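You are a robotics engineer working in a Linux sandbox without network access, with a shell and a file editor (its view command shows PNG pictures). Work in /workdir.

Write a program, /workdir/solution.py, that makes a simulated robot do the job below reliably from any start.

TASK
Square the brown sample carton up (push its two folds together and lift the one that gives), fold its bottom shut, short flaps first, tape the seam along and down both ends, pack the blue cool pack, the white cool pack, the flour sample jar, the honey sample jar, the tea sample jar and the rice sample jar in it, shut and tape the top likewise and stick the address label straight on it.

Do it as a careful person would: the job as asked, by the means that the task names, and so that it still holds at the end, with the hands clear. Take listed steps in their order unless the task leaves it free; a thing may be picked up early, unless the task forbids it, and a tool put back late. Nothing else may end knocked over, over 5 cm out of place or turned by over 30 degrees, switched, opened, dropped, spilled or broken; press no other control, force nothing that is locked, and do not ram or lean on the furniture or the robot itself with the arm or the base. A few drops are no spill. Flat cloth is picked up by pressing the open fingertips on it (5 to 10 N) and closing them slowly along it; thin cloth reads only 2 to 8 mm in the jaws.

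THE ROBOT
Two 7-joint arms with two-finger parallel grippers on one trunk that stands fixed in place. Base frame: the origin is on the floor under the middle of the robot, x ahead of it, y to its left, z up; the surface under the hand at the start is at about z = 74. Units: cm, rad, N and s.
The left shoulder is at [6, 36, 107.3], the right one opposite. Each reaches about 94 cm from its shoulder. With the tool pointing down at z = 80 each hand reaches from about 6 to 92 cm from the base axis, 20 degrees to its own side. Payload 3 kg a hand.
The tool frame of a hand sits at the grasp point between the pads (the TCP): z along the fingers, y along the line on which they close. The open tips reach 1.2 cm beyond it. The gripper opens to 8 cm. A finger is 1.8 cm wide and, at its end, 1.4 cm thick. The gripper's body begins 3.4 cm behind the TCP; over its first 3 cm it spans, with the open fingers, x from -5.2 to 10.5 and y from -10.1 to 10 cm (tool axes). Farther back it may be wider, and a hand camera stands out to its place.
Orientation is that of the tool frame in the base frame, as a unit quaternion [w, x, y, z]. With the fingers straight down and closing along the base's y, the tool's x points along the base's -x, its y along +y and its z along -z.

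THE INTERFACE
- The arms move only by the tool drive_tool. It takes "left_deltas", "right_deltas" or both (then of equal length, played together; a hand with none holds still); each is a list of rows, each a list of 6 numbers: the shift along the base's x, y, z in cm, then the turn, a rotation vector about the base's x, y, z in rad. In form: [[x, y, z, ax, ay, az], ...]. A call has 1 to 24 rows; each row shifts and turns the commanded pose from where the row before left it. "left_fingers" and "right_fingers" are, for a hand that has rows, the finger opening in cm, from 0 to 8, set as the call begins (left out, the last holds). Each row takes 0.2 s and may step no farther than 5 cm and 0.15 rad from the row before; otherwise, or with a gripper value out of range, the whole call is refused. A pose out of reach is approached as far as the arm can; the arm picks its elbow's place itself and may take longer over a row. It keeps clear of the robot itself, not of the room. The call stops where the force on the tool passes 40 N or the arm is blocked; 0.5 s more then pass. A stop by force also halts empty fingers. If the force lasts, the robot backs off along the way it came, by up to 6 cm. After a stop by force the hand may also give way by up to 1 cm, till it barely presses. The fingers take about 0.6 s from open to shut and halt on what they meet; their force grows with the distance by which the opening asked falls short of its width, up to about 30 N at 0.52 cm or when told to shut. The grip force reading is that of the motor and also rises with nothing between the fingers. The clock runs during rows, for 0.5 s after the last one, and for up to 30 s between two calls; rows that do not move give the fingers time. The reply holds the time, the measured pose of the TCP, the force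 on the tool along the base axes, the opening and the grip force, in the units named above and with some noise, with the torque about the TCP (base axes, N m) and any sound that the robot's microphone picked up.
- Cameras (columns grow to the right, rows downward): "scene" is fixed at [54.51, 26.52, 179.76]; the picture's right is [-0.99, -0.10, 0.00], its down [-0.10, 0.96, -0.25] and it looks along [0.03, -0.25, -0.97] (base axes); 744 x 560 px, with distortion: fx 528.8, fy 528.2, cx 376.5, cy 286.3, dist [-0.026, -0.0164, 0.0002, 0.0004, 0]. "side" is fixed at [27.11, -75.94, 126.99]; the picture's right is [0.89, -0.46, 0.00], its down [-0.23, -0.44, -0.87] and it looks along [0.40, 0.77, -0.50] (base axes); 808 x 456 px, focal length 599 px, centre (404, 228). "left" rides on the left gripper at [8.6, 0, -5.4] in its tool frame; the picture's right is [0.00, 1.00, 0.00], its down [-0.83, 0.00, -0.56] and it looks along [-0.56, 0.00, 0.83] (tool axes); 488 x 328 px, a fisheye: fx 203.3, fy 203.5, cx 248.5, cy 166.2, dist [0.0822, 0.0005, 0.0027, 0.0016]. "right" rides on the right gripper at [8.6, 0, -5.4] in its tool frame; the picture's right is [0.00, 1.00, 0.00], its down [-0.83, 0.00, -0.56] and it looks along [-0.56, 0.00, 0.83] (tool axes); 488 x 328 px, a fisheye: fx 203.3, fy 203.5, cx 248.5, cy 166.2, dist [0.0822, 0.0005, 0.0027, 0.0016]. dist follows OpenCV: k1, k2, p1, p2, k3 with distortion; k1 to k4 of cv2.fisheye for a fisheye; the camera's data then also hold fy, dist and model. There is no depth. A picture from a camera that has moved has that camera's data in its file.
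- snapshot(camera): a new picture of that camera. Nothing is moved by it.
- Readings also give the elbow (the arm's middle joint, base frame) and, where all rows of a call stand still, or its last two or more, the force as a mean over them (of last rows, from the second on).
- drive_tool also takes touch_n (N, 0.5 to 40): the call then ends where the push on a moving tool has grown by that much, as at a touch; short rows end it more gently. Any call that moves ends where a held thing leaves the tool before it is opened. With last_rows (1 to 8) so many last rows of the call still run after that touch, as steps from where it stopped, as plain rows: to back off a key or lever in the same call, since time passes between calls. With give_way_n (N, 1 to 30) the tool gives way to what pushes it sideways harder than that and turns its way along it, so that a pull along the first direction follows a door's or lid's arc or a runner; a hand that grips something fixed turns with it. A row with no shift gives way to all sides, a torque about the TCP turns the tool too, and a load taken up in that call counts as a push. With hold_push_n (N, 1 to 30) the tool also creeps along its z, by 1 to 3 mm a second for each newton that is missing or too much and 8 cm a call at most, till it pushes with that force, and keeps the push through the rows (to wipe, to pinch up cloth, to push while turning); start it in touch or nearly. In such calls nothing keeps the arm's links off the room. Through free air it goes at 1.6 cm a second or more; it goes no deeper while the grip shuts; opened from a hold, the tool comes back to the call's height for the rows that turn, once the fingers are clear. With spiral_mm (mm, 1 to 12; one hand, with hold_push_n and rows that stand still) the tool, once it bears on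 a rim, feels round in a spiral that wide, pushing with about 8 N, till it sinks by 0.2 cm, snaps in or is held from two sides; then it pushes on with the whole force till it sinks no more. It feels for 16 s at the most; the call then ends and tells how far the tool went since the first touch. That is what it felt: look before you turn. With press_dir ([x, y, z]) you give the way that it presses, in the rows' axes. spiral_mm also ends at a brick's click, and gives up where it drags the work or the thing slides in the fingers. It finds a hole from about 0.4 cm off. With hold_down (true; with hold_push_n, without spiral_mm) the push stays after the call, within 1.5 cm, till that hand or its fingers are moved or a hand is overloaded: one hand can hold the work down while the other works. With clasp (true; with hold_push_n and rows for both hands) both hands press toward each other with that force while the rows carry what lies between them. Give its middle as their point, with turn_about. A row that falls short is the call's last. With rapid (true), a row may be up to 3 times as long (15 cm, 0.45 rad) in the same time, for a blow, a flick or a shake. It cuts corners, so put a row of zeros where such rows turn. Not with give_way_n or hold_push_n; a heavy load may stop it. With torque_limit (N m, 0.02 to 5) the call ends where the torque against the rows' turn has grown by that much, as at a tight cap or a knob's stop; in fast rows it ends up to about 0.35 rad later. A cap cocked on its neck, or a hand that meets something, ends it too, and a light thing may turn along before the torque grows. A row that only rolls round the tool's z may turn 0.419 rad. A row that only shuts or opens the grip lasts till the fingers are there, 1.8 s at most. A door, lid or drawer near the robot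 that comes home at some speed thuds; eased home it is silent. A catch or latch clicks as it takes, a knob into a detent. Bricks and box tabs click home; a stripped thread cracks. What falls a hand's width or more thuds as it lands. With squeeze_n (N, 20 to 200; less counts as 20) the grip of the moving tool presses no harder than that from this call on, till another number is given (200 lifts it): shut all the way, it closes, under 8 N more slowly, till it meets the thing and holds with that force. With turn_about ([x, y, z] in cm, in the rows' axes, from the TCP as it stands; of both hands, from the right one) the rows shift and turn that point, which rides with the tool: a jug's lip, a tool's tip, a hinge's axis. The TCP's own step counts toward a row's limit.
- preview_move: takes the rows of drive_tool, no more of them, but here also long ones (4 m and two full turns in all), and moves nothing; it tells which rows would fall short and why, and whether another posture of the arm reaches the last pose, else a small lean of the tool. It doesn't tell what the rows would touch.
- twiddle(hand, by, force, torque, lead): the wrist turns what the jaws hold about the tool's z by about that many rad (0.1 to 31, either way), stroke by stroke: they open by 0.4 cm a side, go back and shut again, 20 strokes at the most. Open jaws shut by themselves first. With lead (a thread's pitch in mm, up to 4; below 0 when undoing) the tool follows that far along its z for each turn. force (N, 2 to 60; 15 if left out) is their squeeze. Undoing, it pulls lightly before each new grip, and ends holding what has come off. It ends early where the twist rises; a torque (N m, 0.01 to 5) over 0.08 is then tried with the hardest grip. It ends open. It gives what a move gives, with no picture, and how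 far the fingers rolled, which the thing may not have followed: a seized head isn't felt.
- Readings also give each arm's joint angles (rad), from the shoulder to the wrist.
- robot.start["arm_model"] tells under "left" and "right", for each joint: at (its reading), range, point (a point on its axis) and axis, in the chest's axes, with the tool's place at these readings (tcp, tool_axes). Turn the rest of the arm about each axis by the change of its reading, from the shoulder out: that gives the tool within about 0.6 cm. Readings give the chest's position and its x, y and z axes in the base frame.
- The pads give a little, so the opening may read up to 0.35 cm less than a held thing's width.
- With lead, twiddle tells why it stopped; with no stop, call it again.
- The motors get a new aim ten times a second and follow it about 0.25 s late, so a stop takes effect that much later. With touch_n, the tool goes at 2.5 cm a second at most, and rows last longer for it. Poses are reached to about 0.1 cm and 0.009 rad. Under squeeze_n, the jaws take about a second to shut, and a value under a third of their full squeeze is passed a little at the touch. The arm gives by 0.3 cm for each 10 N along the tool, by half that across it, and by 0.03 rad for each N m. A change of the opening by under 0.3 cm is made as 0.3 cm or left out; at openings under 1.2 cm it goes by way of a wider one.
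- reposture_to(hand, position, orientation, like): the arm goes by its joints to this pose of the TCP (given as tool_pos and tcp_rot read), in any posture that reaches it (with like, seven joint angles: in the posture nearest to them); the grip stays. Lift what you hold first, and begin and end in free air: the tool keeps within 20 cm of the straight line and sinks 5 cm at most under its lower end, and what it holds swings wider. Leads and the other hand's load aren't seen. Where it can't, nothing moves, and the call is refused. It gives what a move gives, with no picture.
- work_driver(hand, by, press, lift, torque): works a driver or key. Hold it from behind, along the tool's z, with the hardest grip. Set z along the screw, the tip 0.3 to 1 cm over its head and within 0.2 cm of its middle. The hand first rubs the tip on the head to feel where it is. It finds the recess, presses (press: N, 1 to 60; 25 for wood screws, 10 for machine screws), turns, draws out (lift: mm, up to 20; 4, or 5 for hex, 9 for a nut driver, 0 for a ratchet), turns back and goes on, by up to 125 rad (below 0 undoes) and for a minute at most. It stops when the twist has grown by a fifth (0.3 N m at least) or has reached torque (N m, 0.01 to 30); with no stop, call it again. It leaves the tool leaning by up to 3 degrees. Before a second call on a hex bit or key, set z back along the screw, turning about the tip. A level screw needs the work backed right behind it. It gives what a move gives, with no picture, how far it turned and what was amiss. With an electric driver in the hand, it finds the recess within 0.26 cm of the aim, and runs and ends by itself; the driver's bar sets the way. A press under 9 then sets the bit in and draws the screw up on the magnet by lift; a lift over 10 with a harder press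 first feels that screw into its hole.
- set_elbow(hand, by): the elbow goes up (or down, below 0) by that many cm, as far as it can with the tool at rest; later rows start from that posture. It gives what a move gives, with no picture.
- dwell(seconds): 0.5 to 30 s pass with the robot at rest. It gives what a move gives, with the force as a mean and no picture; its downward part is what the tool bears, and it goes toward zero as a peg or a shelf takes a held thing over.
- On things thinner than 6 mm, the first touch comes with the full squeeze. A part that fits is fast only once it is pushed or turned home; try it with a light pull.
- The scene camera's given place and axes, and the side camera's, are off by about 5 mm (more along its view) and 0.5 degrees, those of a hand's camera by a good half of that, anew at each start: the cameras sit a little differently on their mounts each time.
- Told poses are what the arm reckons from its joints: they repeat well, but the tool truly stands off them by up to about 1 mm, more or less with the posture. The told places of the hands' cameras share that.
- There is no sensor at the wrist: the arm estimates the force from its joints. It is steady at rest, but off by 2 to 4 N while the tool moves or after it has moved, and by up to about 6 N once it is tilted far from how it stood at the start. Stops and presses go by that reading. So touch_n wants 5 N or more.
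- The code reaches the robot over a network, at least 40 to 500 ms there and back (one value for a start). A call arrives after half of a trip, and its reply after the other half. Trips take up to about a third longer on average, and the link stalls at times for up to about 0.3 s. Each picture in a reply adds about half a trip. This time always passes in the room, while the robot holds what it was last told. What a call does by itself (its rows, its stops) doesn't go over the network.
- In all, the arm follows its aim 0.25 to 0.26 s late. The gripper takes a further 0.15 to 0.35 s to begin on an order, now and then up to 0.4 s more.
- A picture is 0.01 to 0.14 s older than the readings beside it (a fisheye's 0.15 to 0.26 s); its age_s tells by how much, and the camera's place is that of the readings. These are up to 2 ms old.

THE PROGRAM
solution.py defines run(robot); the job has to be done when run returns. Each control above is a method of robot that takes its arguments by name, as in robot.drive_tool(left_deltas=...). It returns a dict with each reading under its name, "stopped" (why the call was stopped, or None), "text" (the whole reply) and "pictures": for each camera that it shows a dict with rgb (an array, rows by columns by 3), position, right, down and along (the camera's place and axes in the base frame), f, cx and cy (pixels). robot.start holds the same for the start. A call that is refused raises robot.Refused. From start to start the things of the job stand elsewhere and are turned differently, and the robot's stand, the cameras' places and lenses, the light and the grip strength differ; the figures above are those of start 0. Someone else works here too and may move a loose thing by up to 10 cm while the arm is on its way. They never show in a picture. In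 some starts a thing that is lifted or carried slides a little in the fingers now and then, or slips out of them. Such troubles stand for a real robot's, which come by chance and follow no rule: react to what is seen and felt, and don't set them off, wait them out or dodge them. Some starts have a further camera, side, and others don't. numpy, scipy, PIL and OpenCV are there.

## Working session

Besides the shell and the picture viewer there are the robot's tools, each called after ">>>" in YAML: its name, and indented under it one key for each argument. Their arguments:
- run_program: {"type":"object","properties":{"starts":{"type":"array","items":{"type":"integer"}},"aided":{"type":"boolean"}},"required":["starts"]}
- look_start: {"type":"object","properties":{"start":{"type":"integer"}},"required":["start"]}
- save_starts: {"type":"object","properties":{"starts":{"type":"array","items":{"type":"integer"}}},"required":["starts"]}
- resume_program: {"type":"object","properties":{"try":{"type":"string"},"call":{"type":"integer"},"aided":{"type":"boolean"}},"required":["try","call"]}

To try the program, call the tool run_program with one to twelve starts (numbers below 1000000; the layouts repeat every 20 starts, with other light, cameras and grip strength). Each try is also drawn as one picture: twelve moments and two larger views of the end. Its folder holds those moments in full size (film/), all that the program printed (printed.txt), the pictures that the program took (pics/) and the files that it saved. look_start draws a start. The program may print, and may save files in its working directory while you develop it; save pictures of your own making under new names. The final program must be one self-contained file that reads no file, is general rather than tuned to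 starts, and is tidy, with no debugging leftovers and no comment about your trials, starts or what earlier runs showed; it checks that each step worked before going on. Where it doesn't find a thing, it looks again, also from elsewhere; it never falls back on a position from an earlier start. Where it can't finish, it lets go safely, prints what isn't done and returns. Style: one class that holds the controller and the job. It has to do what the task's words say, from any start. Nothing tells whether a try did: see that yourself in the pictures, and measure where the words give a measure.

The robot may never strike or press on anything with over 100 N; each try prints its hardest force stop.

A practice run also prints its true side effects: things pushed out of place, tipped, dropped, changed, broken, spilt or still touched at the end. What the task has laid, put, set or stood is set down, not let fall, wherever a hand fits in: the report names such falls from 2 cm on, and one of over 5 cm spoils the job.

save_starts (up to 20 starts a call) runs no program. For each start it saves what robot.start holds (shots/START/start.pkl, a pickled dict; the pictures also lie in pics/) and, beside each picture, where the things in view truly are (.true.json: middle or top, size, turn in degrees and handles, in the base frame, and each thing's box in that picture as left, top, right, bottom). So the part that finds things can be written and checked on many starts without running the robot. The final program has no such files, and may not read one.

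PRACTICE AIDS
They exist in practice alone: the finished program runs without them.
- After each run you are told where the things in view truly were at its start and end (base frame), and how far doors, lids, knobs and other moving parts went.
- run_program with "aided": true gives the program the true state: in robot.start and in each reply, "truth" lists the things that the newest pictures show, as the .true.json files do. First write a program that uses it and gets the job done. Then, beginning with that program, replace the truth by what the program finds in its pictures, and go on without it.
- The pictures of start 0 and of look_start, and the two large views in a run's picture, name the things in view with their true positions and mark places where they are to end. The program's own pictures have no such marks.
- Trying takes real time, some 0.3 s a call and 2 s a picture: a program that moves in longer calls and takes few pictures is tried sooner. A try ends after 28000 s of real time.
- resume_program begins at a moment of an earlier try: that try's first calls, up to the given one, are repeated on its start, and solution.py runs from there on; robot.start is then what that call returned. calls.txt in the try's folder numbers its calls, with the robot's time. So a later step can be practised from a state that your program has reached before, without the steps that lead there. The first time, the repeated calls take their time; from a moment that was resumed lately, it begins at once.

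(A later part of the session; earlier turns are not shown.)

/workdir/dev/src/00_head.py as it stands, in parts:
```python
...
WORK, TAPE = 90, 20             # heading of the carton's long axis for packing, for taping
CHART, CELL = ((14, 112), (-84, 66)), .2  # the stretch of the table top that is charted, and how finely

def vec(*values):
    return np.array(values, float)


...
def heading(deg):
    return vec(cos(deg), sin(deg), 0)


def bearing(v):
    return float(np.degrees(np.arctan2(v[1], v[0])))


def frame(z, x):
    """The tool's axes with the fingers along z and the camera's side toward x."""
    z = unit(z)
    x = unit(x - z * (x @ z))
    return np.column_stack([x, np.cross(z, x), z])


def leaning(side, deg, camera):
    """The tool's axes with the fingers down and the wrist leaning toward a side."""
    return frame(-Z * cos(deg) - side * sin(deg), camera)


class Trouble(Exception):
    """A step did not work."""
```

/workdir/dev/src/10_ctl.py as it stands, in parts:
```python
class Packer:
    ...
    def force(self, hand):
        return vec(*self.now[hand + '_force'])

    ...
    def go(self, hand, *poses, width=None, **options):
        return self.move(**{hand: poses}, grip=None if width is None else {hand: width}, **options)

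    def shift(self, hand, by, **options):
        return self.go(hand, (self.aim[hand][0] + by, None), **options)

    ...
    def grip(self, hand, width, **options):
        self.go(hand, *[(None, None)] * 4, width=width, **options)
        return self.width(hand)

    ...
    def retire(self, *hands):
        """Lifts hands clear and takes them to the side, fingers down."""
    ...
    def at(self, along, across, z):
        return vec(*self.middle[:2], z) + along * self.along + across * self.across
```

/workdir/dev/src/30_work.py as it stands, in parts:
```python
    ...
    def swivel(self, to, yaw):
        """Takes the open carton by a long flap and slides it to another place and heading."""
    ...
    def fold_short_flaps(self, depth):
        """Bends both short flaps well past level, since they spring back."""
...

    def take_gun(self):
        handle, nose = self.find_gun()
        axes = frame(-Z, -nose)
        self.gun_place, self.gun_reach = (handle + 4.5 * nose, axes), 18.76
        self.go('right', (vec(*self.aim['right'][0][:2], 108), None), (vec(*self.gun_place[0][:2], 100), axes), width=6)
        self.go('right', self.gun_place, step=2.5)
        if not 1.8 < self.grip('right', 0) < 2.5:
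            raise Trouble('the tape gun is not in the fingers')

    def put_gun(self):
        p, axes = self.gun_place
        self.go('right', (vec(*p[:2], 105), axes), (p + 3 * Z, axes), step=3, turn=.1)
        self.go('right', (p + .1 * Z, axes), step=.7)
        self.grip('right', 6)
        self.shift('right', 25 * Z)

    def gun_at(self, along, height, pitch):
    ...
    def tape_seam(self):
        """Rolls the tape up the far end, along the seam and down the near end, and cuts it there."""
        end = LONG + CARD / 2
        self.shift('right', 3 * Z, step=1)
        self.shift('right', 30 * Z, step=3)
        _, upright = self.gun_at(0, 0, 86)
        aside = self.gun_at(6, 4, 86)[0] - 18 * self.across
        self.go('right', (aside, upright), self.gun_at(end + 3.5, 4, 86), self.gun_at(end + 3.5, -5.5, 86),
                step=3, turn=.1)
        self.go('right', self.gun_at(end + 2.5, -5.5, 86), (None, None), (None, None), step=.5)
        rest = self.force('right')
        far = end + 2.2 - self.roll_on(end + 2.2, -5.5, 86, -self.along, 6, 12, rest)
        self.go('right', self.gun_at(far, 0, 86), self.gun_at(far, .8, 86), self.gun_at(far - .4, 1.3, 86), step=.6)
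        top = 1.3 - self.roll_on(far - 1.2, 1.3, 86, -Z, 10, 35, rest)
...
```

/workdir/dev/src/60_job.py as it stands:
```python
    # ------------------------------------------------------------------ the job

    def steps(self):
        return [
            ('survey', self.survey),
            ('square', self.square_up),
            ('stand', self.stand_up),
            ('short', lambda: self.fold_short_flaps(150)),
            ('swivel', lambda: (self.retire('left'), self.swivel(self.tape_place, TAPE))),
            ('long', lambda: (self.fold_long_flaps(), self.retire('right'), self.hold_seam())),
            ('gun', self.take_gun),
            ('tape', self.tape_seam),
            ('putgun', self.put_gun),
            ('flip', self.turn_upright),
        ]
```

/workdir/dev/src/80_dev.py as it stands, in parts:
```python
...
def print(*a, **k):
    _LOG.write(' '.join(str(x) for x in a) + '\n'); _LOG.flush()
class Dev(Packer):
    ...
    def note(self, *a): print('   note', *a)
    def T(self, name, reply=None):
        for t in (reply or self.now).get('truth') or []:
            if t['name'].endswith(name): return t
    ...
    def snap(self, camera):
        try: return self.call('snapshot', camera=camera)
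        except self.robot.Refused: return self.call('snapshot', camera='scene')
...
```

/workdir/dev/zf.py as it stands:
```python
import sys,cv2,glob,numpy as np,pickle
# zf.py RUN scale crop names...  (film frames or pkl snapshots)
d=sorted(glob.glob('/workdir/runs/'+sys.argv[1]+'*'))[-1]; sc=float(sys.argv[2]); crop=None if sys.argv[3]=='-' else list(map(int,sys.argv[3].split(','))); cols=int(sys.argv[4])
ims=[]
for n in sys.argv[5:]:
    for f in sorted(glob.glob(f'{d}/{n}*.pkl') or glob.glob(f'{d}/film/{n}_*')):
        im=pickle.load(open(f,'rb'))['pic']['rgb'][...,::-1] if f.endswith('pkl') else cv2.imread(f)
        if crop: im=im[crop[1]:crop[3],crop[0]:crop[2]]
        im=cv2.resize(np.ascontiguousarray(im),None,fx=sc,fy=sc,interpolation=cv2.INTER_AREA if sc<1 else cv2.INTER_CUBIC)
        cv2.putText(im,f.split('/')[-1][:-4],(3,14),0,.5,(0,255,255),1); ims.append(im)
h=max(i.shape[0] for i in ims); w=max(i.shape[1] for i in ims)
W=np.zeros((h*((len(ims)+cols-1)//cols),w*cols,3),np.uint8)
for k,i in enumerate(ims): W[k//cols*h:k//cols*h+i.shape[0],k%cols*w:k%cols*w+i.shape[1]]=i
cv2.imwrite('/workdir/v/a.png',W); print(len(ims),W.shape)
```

View /workdir/v/a.png

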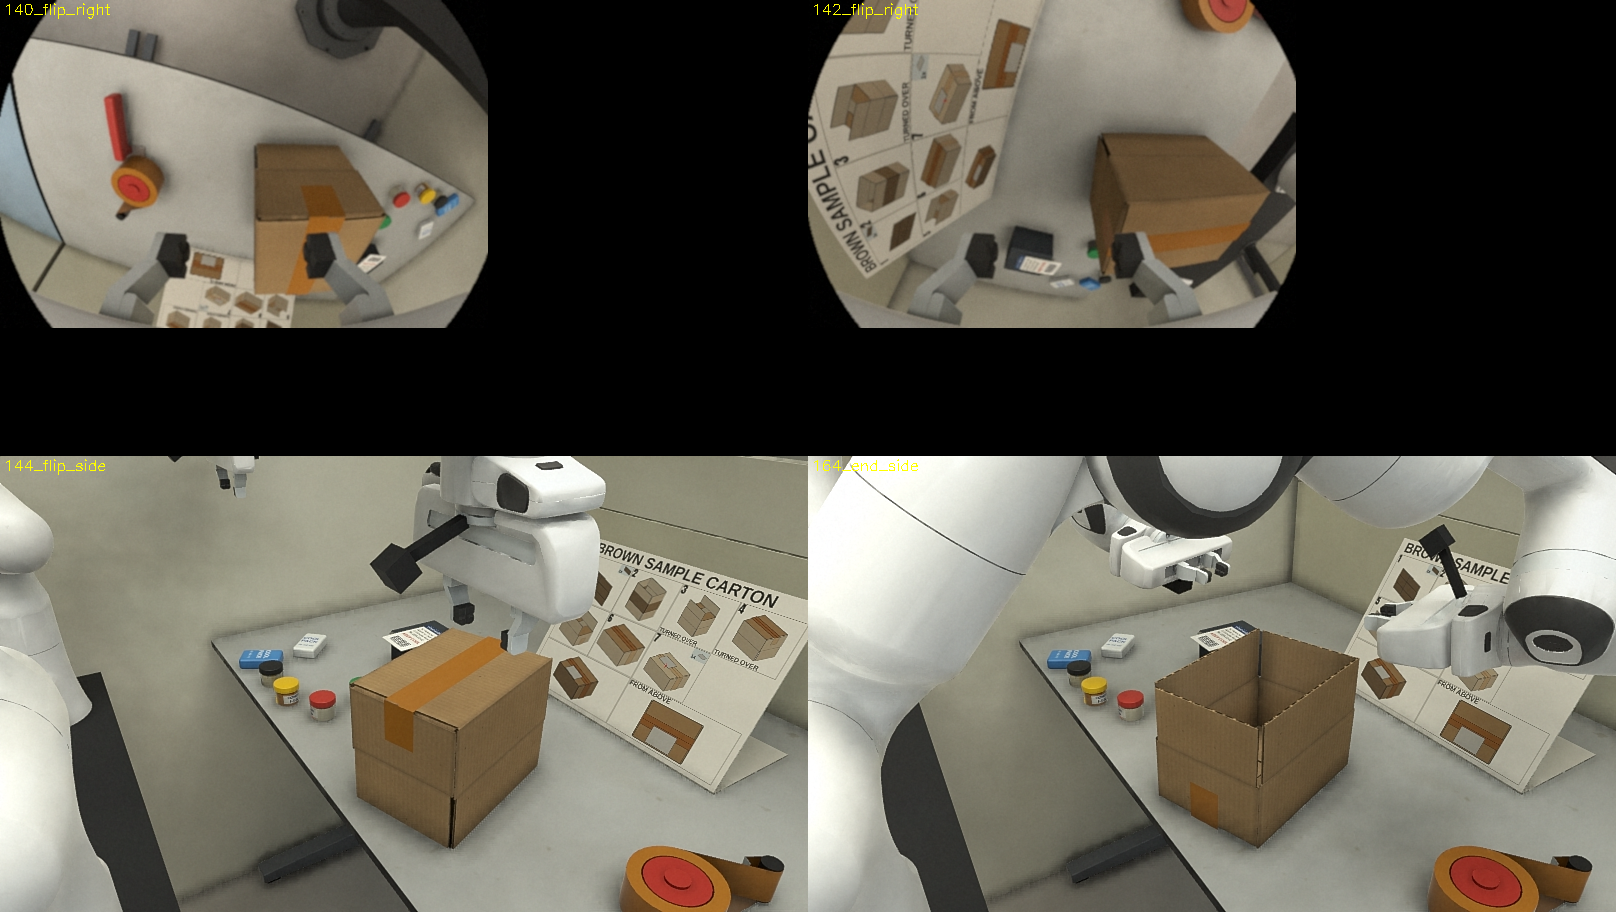

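```bash
cd /workdir/dev
cat > src/40_pack.py <<'EOF'
    # ------------------------------------------------------------------ packing

    def spin_to(self, hand, p, spin):
        """A path to a place, fingers down and the camera toward a heading, that turns the way the wrist can."""
        p0, axes = self.aim[hand]
        start = (bearing(axes[:, 0]) - 25) % 360 + 25
        return [(p0 + (p - p0) * part, frame(-Z, heading(start + (spin - start) * part))) for part in (1 / 3, 2 / 3, 1)]

    def pick(self, name, spin):
        """Takes a jar or a pack with the left hand and lifts it above the flaps."""
        middle, long_way = self.find_thing(name)
        if long_way is not None:
            spin = min((long_way % 180 + k for k in (0, 180, 360)), key=lambda s: abs(s - 220))
            middle = middle + .6 * heading(spin)
        self.go('left', (vec(*self.aim['left'][0][:2], 101), None), *self.spin_to('left', vec(*middle[:2], 101), spin), width=7.4)
        self.go('left', (vec(*middle[:2], 82), None))
        self.go('left', (vec(*middle[:2], 76.6 if long_way is None else 75.6), None), step=1.5)
        self.note('width', self.grip('left', 0))
        rest = self.force('left')
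        self.shift('left', 3 * Z, step=1.5)
        self.go('left', (vec(*middle[:2], 99), None), (None, None), (None, None), (None, None))
        self.note('weight', self.force('left') - rest)

    def stow(self, name, lane, end):
        """Sets a thing down in a lane of the carton, and shoves it to an end if it is to go there."""
        spin, jar = self.yaw + 180 + 90 * lane, 'jar' in name
        self.pick(name, spin)
        width, floor = self.width('left'), 77.3 if jar else 76.4

        def inside(along, z, lean=0., lateral=3.1):
            return self.at(along, lane * lateral, z), leaning(self.along, lean, heading(spin))

        self.go('left', *self.spin_to('left', inside(0, 99, 0, 2.4)[0], spin), step=3, turn=.12)
        self.go('left', inside(0, 85, 0, 2.4), inside(0, 83), inside(2.1 * end, floor + 2, -6 * end), step=2)
        self.go('left', inside(2.1 * end, floor, -6 * end), step=.7)
        self.grip('left', width + 1.4)
        if end:
            self.go('left', inside(1.8 * end, 81.5, -3 * end), step=2)
            self.go('left', inside(0, 81.5), inside(-2.2 * end, 81.5, 7 * end), (None, None), width=0, step=1)
            self.go('left', inside(-2.2 * end, 76.9, 7 * end), step=1)
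            self.go('left', inside(1.1 * end, 76.6), step=.5)
            self.grip('left', 8)
            self.go('left', inside(0, 77), (None, None), width=6.5)
        self.go('left', inside(0, 83), inside(0, 86, 0, 2.7), inside(0, 99, 0, 2.7), step=3)

    def pack(self):
        self.retire('right')
        self.retire('left')
        for name, lane, end in PACKING:
            self.stow(name, lane, end)

EOF
python3 - <<'EOF'
s=open('src/00_head.py').read()
s=s.replace("CHART, CELL =","""PACKING = (('blue cool pack', -1, 1), ('white cool pack', -1, -1), ('flour sample jar', 1, 1),
           ('honey sample jar', 1, -1), ('tea sample jar', 1, 0), ('rice sample jar', -1, 0))  # thing, lane, end
CHART, CELL =""")
open('src/00_head.py','w').write(s)
s=open('src/60_job.py').read()
s=s.replace("            ('flip', self.turn_upright),\n","            ('flip', self.turn_upright),\n            ('pack', self.pack),\n            ('swivel2', lambda: (self.retire('left'), self.swivel(self.work_place, WORK))),\n            ('short2', lambda: self.fold_short_flaps(122)),\n            ('swivel3', lambda: (self.retire('left'), self.swivel(self.tape_place, TAPE))),\n            ('long2', lambda: None),\n")
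open('src/60_job.py','w').write(s)
EOF
cat > x9.py <<'EOF'
class Dev(Dev):
    def find_gun(self):
        u = heading(10); v = np.cross(Z, u)
        return vec(60.9, -52.1, 76.9) - 9.28 * u - 1.81 * v, u
    def find_thing(self, name):
        t = self.T(name, self.snap('side')) or self.T(name, self.snap('scene')); print('   thing', t)
        return vec(*t['centre']), (t['yaw'] if 'pack' in name else None)
    def stow(self, name, lane, end):
        super().stow(name, lane, end)
        r = self.snap('left')
        for t in r['truth']:
            if 'jar' in t['name'] or 'pack' in t['name'] or 'inside' in t['name']:
                d = vec(*t.get('centre', t.get('top'))) - self.at(0, 0, 0)
                if abs(d @ self.along) < 14 and abs(d @ self.across) < 10: print('     ', t['name'], np.round([d @ self.along, d @ self.across, d[2]], 1), t.get('yaw'), t.get('tilt'))
EOF
python3 -c "
import json,glob
for t in json.load(open('/workdir/shots/9/pics/000_side.true.json'))['things']:
    if 'pack' in t['name'] or 'flour' in t['name'] or 'label' in t['name']: print(t)"
./b from=033:flip x=x9.py check=swivel2,short2,swivel3
```

```text
{'name': 'blue cool pack', 'centre': [45.9, 35.7, 75.2], 'size': [5.0, 8.5, 2.4], 'yaw': -120.0, 'tilt': 0, 'foot_top_z': [74.0, 76.4], 'box': [239, 194, 284, 213]}
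{'name': 'white cool pack', 'centre': [57.3, 36.7, 75.2], 'size': [5.0, 8.5, 2.4], 'yaw': -44.0, 'tilt': 0, 'foot_top_z': [74.0, 76.4], 'box': [293, 177, 327, 203]}
{'name': 'flour sample jar', 'centre': [48.5, 10.0, 76.0], 'size': [4.7, 4.7, 4.1], 'yaw': -102.0, 'tilt': 0, 'foot_top_z': [74.0, 78.1], 'box': [309, 234, 336, 266]}
{'name': 'address label', 'centre': [72.0, 16.5, 81.5], 'size': [7.6, 11.4, 0.0], 'yaw': -90.0, 'tilt': 0, 'foot_top_z': [81.4, 81.6], 'box': [382, 169, 450, 195]}
resume 033_start9 call 137
```

```bash
cd /workdir/dev; sed -i "s/(t\['yaw'\] if 'pack' in name else None)/(t['yaw'] + 90 if 'pack' in name else None)/" x9.py
sed -i "s/('flip', self.turn_upright)/('flip', lambda: (self.retire('left', 'right'), self.turn_upright()))/" src/60_job.py
./b from=033:flip x=x9.py check=swivel2,short2,swivel3
```

```text
resume 033_start9 call 137
```

>>> resume_program:
  try: "033_start9"
  call: 137
  aided: true

```text
start 9: the program crashed; ended at 285 s after 17 calls; force stops 10, the hardest at 66 N; side effects: out carton back bottom is still touched; out carton right bottom is still touched; picture: runs/034_start9/film.png
truly, at the start (base frame, cm): brown sample carton middle [59.0, -8.5, 74.2], turned -90.0 degrees; blue cool pack middle [45.9, 35.7, 75.2], turned -120.0 degrees; brown sample carton inside top [54.5, -8.5, 82.8], turned -90.0 degrees; white cool pack middle [57.3, 36.7, 75.2], turned -44.0 degrees; flour sample jar middle [48.5, 10.0, 76.0], turned -102.0 degrees; honey sample jar middle [44.9, 18.2, 76.0], turned 13.0 degrees; tea sample jar middle [57.0, 10.0, 76.0], turned -75.0 degrees; rice sample jar middle [44.9, 26.5, 76.0], turned 106.0 degrees; address label middle [72.0, 16.5, 81.5], turned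 -90.0 degrees; brown sample carton left bottom flap middle [50.0, -5.0, 74.9], turned to 0.0 degrees (shut 90.0, open 0.0); brown sample carton front bottom flap middle [49.6, -8.5, 74.2], turned to 0.0 degrees (shut 90.0, open 0.0); brown sample carton left wall middle [59.0, -5.0, 74.9], turned to 2.0 degrees (shut 90.0, open 0.0); brown sample carton back bottom flap middle [49.6, -25.5, 75.2], turned to 0.0 degrees (shut 90.0, open 0.0); brown sample carton left top flap middle [68.0, -5.0, 74.9], turned to 0.0 degrees (shut 90.0, open 0.0); brown sample carton back wall middle [59.0, -25.5, 75.2], turned to 178.0 degrees (shut 90.0, open 0.0); brown sample carton front top flap middle [68.4, -8.5, 74.2], turned to 0.0 degrees (shut 90.0, open 0.0)
truly, at the end (base frame, cm): brown sample carton middle [76.8, -5.8, 87.6], turned 140.0 degrees; blue cool pack middle [45.9, 35.7, 75.2], turned -120.0 degrees; brown sample carton inside top [71.3, -12.4, 92.1], turned 140.0 degrees; white cool pack middle [57.3, 36.7, 75.2], turned -44.0 degrees; flour sample jar middle [48.5, 10.0, 76.0], turned -102.0 degrees; honey sample jar middle [44.9, 18.2, 76.0], turned 13.0 degrees; rice sample jar middle [44.9, 26.5, 76.0], turned 106.0 degrees; address label middle [72.0, 16.5, 81.5], turned -90.0 degrees; brown sample carton right wall middle [61.7, -4.4, 87.6], turned to 87.7 degrees (shut 90.0, open 0.0); brown sample carton right bottom flap middle [64.8, -7.2, 91.6], turned to 99.9 degrees (shut 90.0, open 0.0); brown sample carton back wall middle [65.2, -18.6, 87.6], turned to 92.3 degrees (shut 90.0, open 0.0); brown sample carton back bottom flap middle [67.6, -15.8, 94.9], turned to 58.7 degrees (shut 90.0, open 0.0); brown sample carton left bottom flap middle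 [77.1, -17.1, 92.4], turned to 88.8 degrees (shut 90.0, open 0.0); brown sample carton right top flap middle [61.7, -4.4, 78.6], turned to -0.0 degrees (shut 90.0, open 0.0); brown sample carton left wall middle [80.3, -20.0, 87.6], turned to 87.7 degrees (shut 90.0, open 0.0); brown sample carton back top flap middle [65.0, -18.8, 78.3], turned to -2.8 degrees (shut 90.0, open 0.0)
truly, parts that move: brown sample carton left bottom flap turns from 90 (shut) to 0 (open) degrees: 0 at the start, 0 to 91.1 on the way, 88.8 at the end; brown sample carton front bottom flap turns from 90 (shut) to 0 (open) degrees: 0 at the start, 0 to 90.3 on the way, 45.9 at the end; brown sample carton left wall turns from 90 (shut) to 0 (open) degrees: 2 at the start, 2 to 90.5 on the way, 87.7 at the end; brown sample carton back bottom flap turns from 90 (shut) to 0 (open) degrees: 0 at the start, 0 to 90.4 on the way, 58.7 at the end; brown sample carton left top flap turns from 90 (shut) to 0 (open) degrees: 0 at the start, 0 to 0 on the way, 0 at the end; brown sample carton back wall turns from 90 (shut) to 0 (open) degrees: 178 at the start, 89.5 to 178 on the way, 92.3 at the end; brown sample carton front top flap turns from 90 (shut) to 0 (open) degrees: 0 at the start, 0 to 0 on the way, 0 at the end; brown sample carton right bottom flap turns from 90 (shut) to 0 (open) degrees: 90 at the start, 89.5 to 99.9 on the way, 99.9 at the end
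budget
```

```bash
cd /workdir/dev; ./lg 150 1 200 | sed 's/fb=90//; s/kb=90//; s/[lr]b=90//g; s/lw=88//' | tail -n +20 | grep -v thing
```

```text
budget
```

```bash
cd /workdir/dev; wc -l ../runs/033_start9/calls.txt ../runs/034_start9/calls.txt; sed -n '1,3p;78,83p;134,139p' ../runs/033_start9/calls.txt | cut -c1-160; echo; sed -n '134,141p' ../runs/034_start9/calls.txt | cut -c1-160;  head -12 ../runs/034_start9/log.txt | cut -c1-260
```

```text
 164 ../runs/033_start9/calls.txt
 154 ../runs/034_start9/calls.txt
 318 total
1 2.8 s drive_tool
2 2.8 s snapshot
3 6.8 s drive_tool
78 155.8 s drive_tool
79 156.8 s drive_tool
80 156.8 s snapshot
81 158.8 s drive_tool
82 161.4 s drive_tool
83 163.7 s drive_tool
134 242.7 s drive_tool
135 244.2 s drive_tool
136 246.0 s drive_tool
137 247.9 s drive_tool
138 251.9 s drive_tool
139 254.6 s drive_tool

134 241.8 s drive_tool
135 243.2 s drive_tool
136 246.0 s drive_tool
137 247.9 s drive_tool
138 251.9 s drive_tool
139 256.4 s drive_tool
140 258.6 s drive_tool
141 259.5 s drive_tool
== flip at call 137 qL [ 0.2  0.4  0.6  1.9 -0.2  0.7 -0.4] qR [-0.3 -0.  -0.   2.1  0.   0.9 -0.5]
[138] 252s flip L[45.2,37.6,111.4] F[0,-1,3] w8.0 R[46.7,-38.5,113.5] F[1,-1,-2] w6.0 C[64.8,-7.2,87.6]y146t90 fb=53 kb=53 lb=88 lw=89 rb=90
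[139] 256s flip L[49.7,-6.2,91.9] F[0,-2,30] w3.3 R[59.9,-31.0,93.2] F[0,-2,0] w3.0 C[65.8,-7.8,87.7]y146t90 fb=53 kb=53 lb=88 rb=90
[140] 259s flip L[50.4,-8.7,91.9] F[-5,5,30] w3.2 R[59.0,-28.5,93.2] F[1,-1,0] w3.0 C[66.6,-10.3,87.6]y146t90 kb=53 lb=89 lw=88 rb=90
[141] 260s flip L[50.4,-8.8,91.9] F[-7,5,30] w3.2 R[58.9,-28.3,93.2] F[1,-1,0] w3.0 C[66.6,-10.5,87.6]y146t90 kb=53 lb=89 lw=88 rb=90
[142] 261s flip L[50.6,-9.0,91.9] F[-7,5,29] w3.2 R[58.8,-28.0,93.2] F[0,-3,3] w3.0 C[66.8,-10.7,87.6]y146t90 kb=53 lb=89 lw=88 rb=90
[143] 262s flip L[50.7,-9.3,91.9] F[-5,6,28] w3.2 R[58.8,-27.9,93.2] F[-1,-3,4] w3.0 C[66.9,-10.8,87.6]y146t90 kb=53 lb=89 lw=88 rb=90
[144] 263s flip L[50.7,-9.3,91.9] F[-8,9,29] w3.2 R[58.6,-27.7,93.2] F[-1,-4,5] w3.0 C[66.9,-10.8,87.6]y146t90 kb=54 lb=89 lw=88 rb=90
[145] 268s flip L[59.6,-6.2,95.1] F[-6,2,13] w2.8 R[68.0,-24.7,96.5] F[4,-2,1] w3.0 C[72.6,-10.9,87.6]y132t90 fb=46 kb=84 lb=90 lw=88 rb=97 | stopped in row 19 (left hand): the force on the tool passed its limit at 51 N (the readings are from after the stop); 
[146] 270s flip L[59.7,-6.3,95.0] F[-3,0,11] w2.4 R[68.0,-25.0,95.7] F[3,-2,4] w3.0 C[72.5,-11.0,87.6]y132t90 fb=46 kb=90 lb=90 lw=88 rb=97 | stopped in row 7 (left hand): the force on the tool passed its limit at 44 N (the readings are from after the stop); t
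[147] 271s flip L[59.7,-6.5,94.8] F[-1,-2,13] w2.0 R[68.0,-25.2,95.6] F[3,-1,5] w3.0 C[72.5,-11.2,87.6]y132t90 fb=46 kb=90 lb=91 lw=89 rb=96 | stopped in row 4 (left hand): the force on the tool passed its limit at 52 N (the readings are from after the stop); 
[148] 275s flip L[53.5,-4.2,92.3] F[-1,-2,4] w3.0 R[62.7,-28.9,92.4] F[0,-2,0] w3.0 C[72.6,-11.5,87.6]y131t90 kb=53 lb=88 lw=90 rb=90
```

View /workdir/runs/034_start9/film.png

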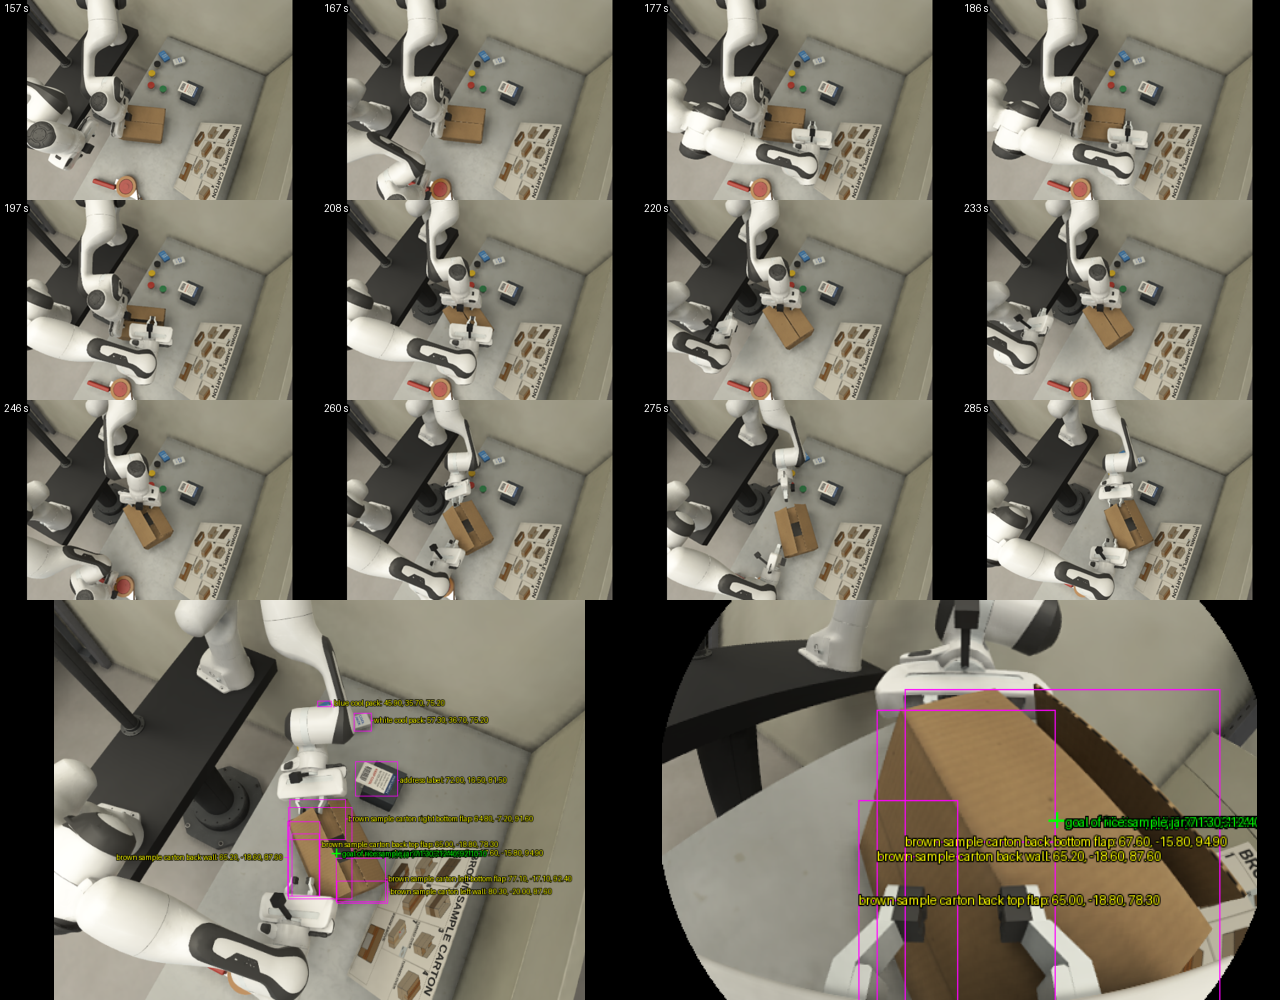

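```bash
cd /workdir/dev; paste <(sed -n '79,100p' ../runs/033_start9/calls.txt) <(sed -n '79,100p' ../runs/034_start9/calls.txt); ls ../runs/034_start9/film;  python3 zf.py 034 1.5 60,200,460,400 2 00 01 02 03
```

```text
79 156.8 s drive_tool	79 156.8 s drive_tool
80 156.8 s snapshot	80 156.8 s snapshot
81 158.8 s drive_tool	81 158.8 s drive_tool
82 161.4 s drive_tool	82 161.4 s drive_tool
83 163.7 s drive_tool	83 163.7 s drive_tool
84 164.9 s drive_tool	84 164.9 s drive_tool
85 167.4 s drive_tool	85 166.7 s drive_tool
86 172.8 s drive_tool	86 172.1 s drive_tool
87 174.8 s drive_tool	87 174.1 s drive_tool
88 176.1 s drive_tool	88 175.5 s drive_tool
89 177.3 s drive_tool	89 176.7 s drive_tool
90 178.3 s drive_tool	90 177.6 s drive_tool
91 179.2 s drive_tool	91 178.6 s drive_tool
92 180.2 s drive_tool	92 179.6 s drive_tool
93 181.1 s drive_tool	93 180.5 s drive_tool
94 182.1 s drive_tool	94 181.5 s drive_tool
95 183.2 s drive_tool	95 182.6 s drive_tool
96 184.1 s drive_tool	96 183.5 s drive_tool
97 185.1 s drive_tool	97 184.5 s drive_tool
98 186.1 s drive_tool	98 185.4 s drive_tool
99 187.0 s drive_tool	99 186.4 s drive_tool
100 190.4 s drive_tool	100 189.8 s drive_tool
00_157s.png
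01_167s.png
02_177s.png
03_186s.png
04_197s.png
05_208s.png
06_220s.png
07_233s.png
08_246s.png
09_260s.png
10_275s.png
11_285s.png
4 (600, 1200, 3)
```

View /workdir/v/a.png

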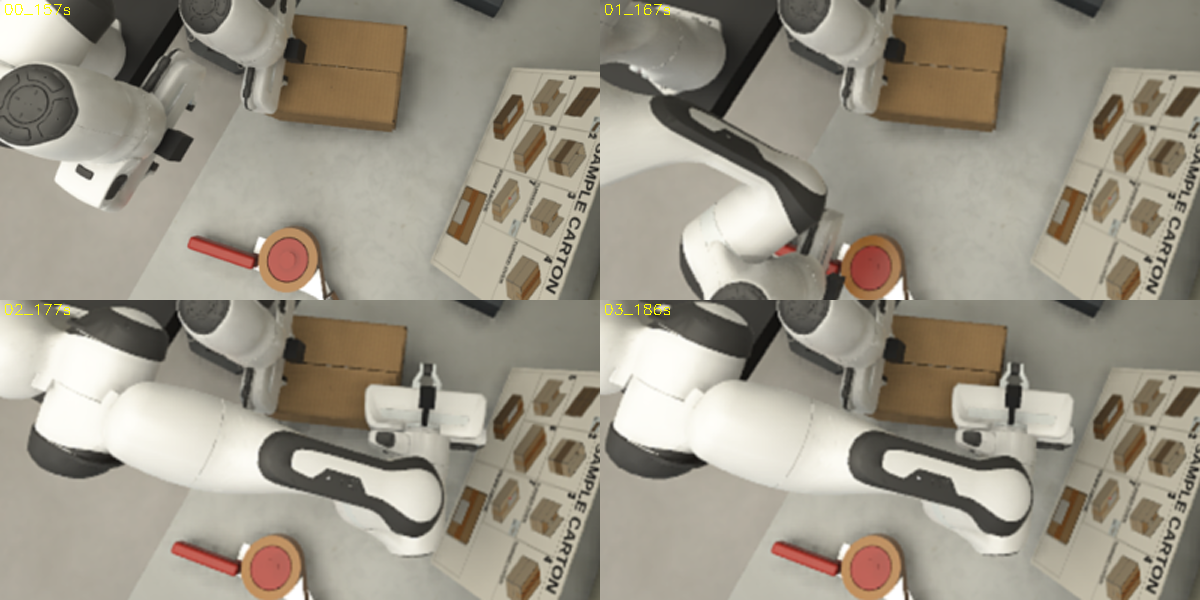

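```bash
cd /workdir/dev; python3 - <<'EOF'
s=open('src/30_work.py').read()
a=s.index('    def take_gun(self):'); b=s.index('    def put_gun(self):')
new='''    def take_gun(self):
        self.gun_place = None
        for _ in range(4):
            handle, nose = self.find_gun()
            axes = frame(-Z, -nose)
            self.gun_place, self.gun_reach = self.gun_place or (handle + 4.5 * nose, axes), 18.76
            p = handle + 4.5 * nose
            self.go('right', (vec(*self.aim['right'][0][:2], 108), None), (vec(*p[:2], 100), axes), width=6)
            self.go('right', (p, axes), step=2.5)
            if not 1.8 < self.grip('right', 0) < 2.5:
                continue
            if not (self.shift('right', 3 * Z, step=1) or self.shift('right', 30 * Z, step=3)):
                return
        raise Trouble('the tape gun is not in the fingers')

'''
s=s[:a]+new+s[b:]
s=s.replace("""        self.shift('right', 3 * Z, step=1)
        self.shift('right', 30 * Z, step=3)
        _, upright""","        _, upright")
open('src/30_work.py','w').write(s)
s=open('x9.py').read()
s=s.replace("""        u = heading(10); v = np.cross(Z, u)
        return vec(60.9, -52.1, 76.9) - 9.28 * u - 1.81 * v, u""","""        t = self.T('tape gun', self.snap('right')) or {'centre': [60.9, -52.1], 'yaw': 10}
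        u = heading(t['yaw']); v = np.cross(Z, u)
        return vec(*t['centre'][:2], 76.9) - 9.28 * u - 1.81 * v, u""")
open('x9.py','w').write(s)
EOF
./b from=031:gun x=x9.py check=swivel2,short2,swivel3
```

```text
resume 031_start9 call 80
```

>>> resume_program:
  try: "031_start9"
  call: 80
  aided: true

```text
start 9: the program crashed; ended at 464 s after 176 calls; force stops 6, the hardest at 62 N; side effects: out carton front top is still touched; out flour was dropped, not set down; picture: runs/035_start9/film.png
truly, at the start (base frame, cm): brown sample carton middle [59.0, -8.5, 74.2], turned -90.0 degrees; blue cool pack middle [45.9, 35.7, 75.2], turned -120.0 degrees; brown sample carton inside top [54.5, -8.5, 82.8], turned -90.0 degrees; white cool pack middle [57.3, 36.7, 75.2], turned -44.0 degrees; flour sample jar middle [48.5, 10.0, 76.0], turned -102.0 degrees; honey sample jar middle [44.9, 18.2, 76.0], turned 13.0 degrees; tea sample jar middle [57.0, 10.0, 76.0], turned -75.0 degrees; rice sample jar middle [44.9, 26.5, 76.0], turned 106.0 degrees; address label middle [72.0, 16.5, 81.5], turned -90.0 degrees; brown sample carton left bottom flap middle [50.0, -5.0, 74.9], turned to 0.0 degrees (shut 90.0, open 0.0); brown sample carton front bottom flap middle [49.6, -8.5, 74.2], turned to 0.0 degrees (shut 90.0, open 0.0); brown sample carton left wall middle [59.0, -5.0, 74.9], turned to 2.0 degrees (shut 90.0, open 0.0); brown sample carton back bottom flap middle [49.6, -25.5, 75.2], turned to 0.0 degrees (shut 90.0, open 0.0); brown sample carton left top flap middle [68.0, -5.0, 74.9], turned to 0.0 degrees (shut 90.0, open 0.0); brown sample carton back wall middle [59.0, -25.5, 75.2], turned to 178.0 degrees (shut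 90.0, open 0.0); brown sample carton front top flap middle [68.4, -8.5, 74.2], turned to 0.0 degrees (shut 90.0, open 0.0)
truly, at the end (base frame, cm): brown sample carton middle [58.7, -22.1, 79.2], turned -161.0 degrees; blue cool pack middle [48.5, -20.7, 76.2], turned 19.0 degrees; brown sample carton inside top [55.7, -13.6, 75.4], turned -161.0 degrees; white cool pack middle [65.3, -14.8, 76.2], turned 19.0 degrees; flour sample jar middle [56.4, -20.0, 76.6], turned 82.0 degrees; honey sample jar middle [41.1, 28.4, 76.0], turned 23.0 degrees; tea sample jar middle [51.6, 30.9, 76.0], turned -50.0 degrees; rice sample jar middle [45.4, 30.2, 76.0], turned 74.0 degrees; address label middle [72.1, 16.6, 81.5], turned -91.0 degrees; brown sample carton front top flap middle [59.0, -23.2, 88.5], turned to -5.7 degrees (shut 90.0, open 0.0); brown sample carton front bottom flap middle [57.1, -17.7, 74.5], turned to 89.9 degrees (shut 90.0, open 0.0); brown sample carton left bottom flap middle [62.9, -11.2, 75.2], turned to 89.7 degrees (shut 90.0, open 0.0); brown sample carton right bottom flap middle [48.0, -16.2, 75.2], turned to 89.7 degrees (shut 90.0, open 0.0); brown sample carton left wall middle [67.1, -10.0, 79.9], turned to 88.5 degrees (shut 90.0, open 0.0); brown sample carton back bottom flap middle [53.8, -9.6, 75.1], turned to 89.6 degrees (shut 90.0, open 0.0); brown sample carton left top flap middle [67.4, -10.6, 88.8], turned to -1.1 degrees (shut 90.0, open 0.0)
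truly, parts that move: brown sample carton left bottom flap turns from 90 (shut) to 0 (open) degrees: 0 at the start, 0 to 90 on the way, 89.7 at the end; brown sample carton front bottom flap turns from 90 (shut) to 0 (open) degrees: 0 at the start, 0 to 90.3 on the way, 89.9 at the end; brown sample carton left wall turns from 90 (shut) to 0 (open) degrees: 2 at the start, 2 to 88.5 on the way, 88.5 at the end; brown sample carton back bottom flap turns from 90 (shut) to 0 (open) degrees: 0 at the start, 0 to 90.3 on the way, 89.6 at the end; brown sample carton left top flap turns from 90 (shut) to 0 (open) degrees: 0 at the start, -1.2 to 0.3 on the way, -1.1 at the end; brown sample carton back wall turns from 90 (shut) to 0 (open) degrees: 178 at the start, 91.5 to 178 on the way, 91.5 at the end; brown sample carton front top flap turns from 90 (shut) to 0 (open) degrees: 0 at the start, -9.9 to 16.9 on the way, -5.7 at the end; brown sample carton right bottom flap turns from 90 (shut) to 0 (open) degrees: 90 at the start, 89.7 to 90 on the way, 89.7 at the end
budget
```

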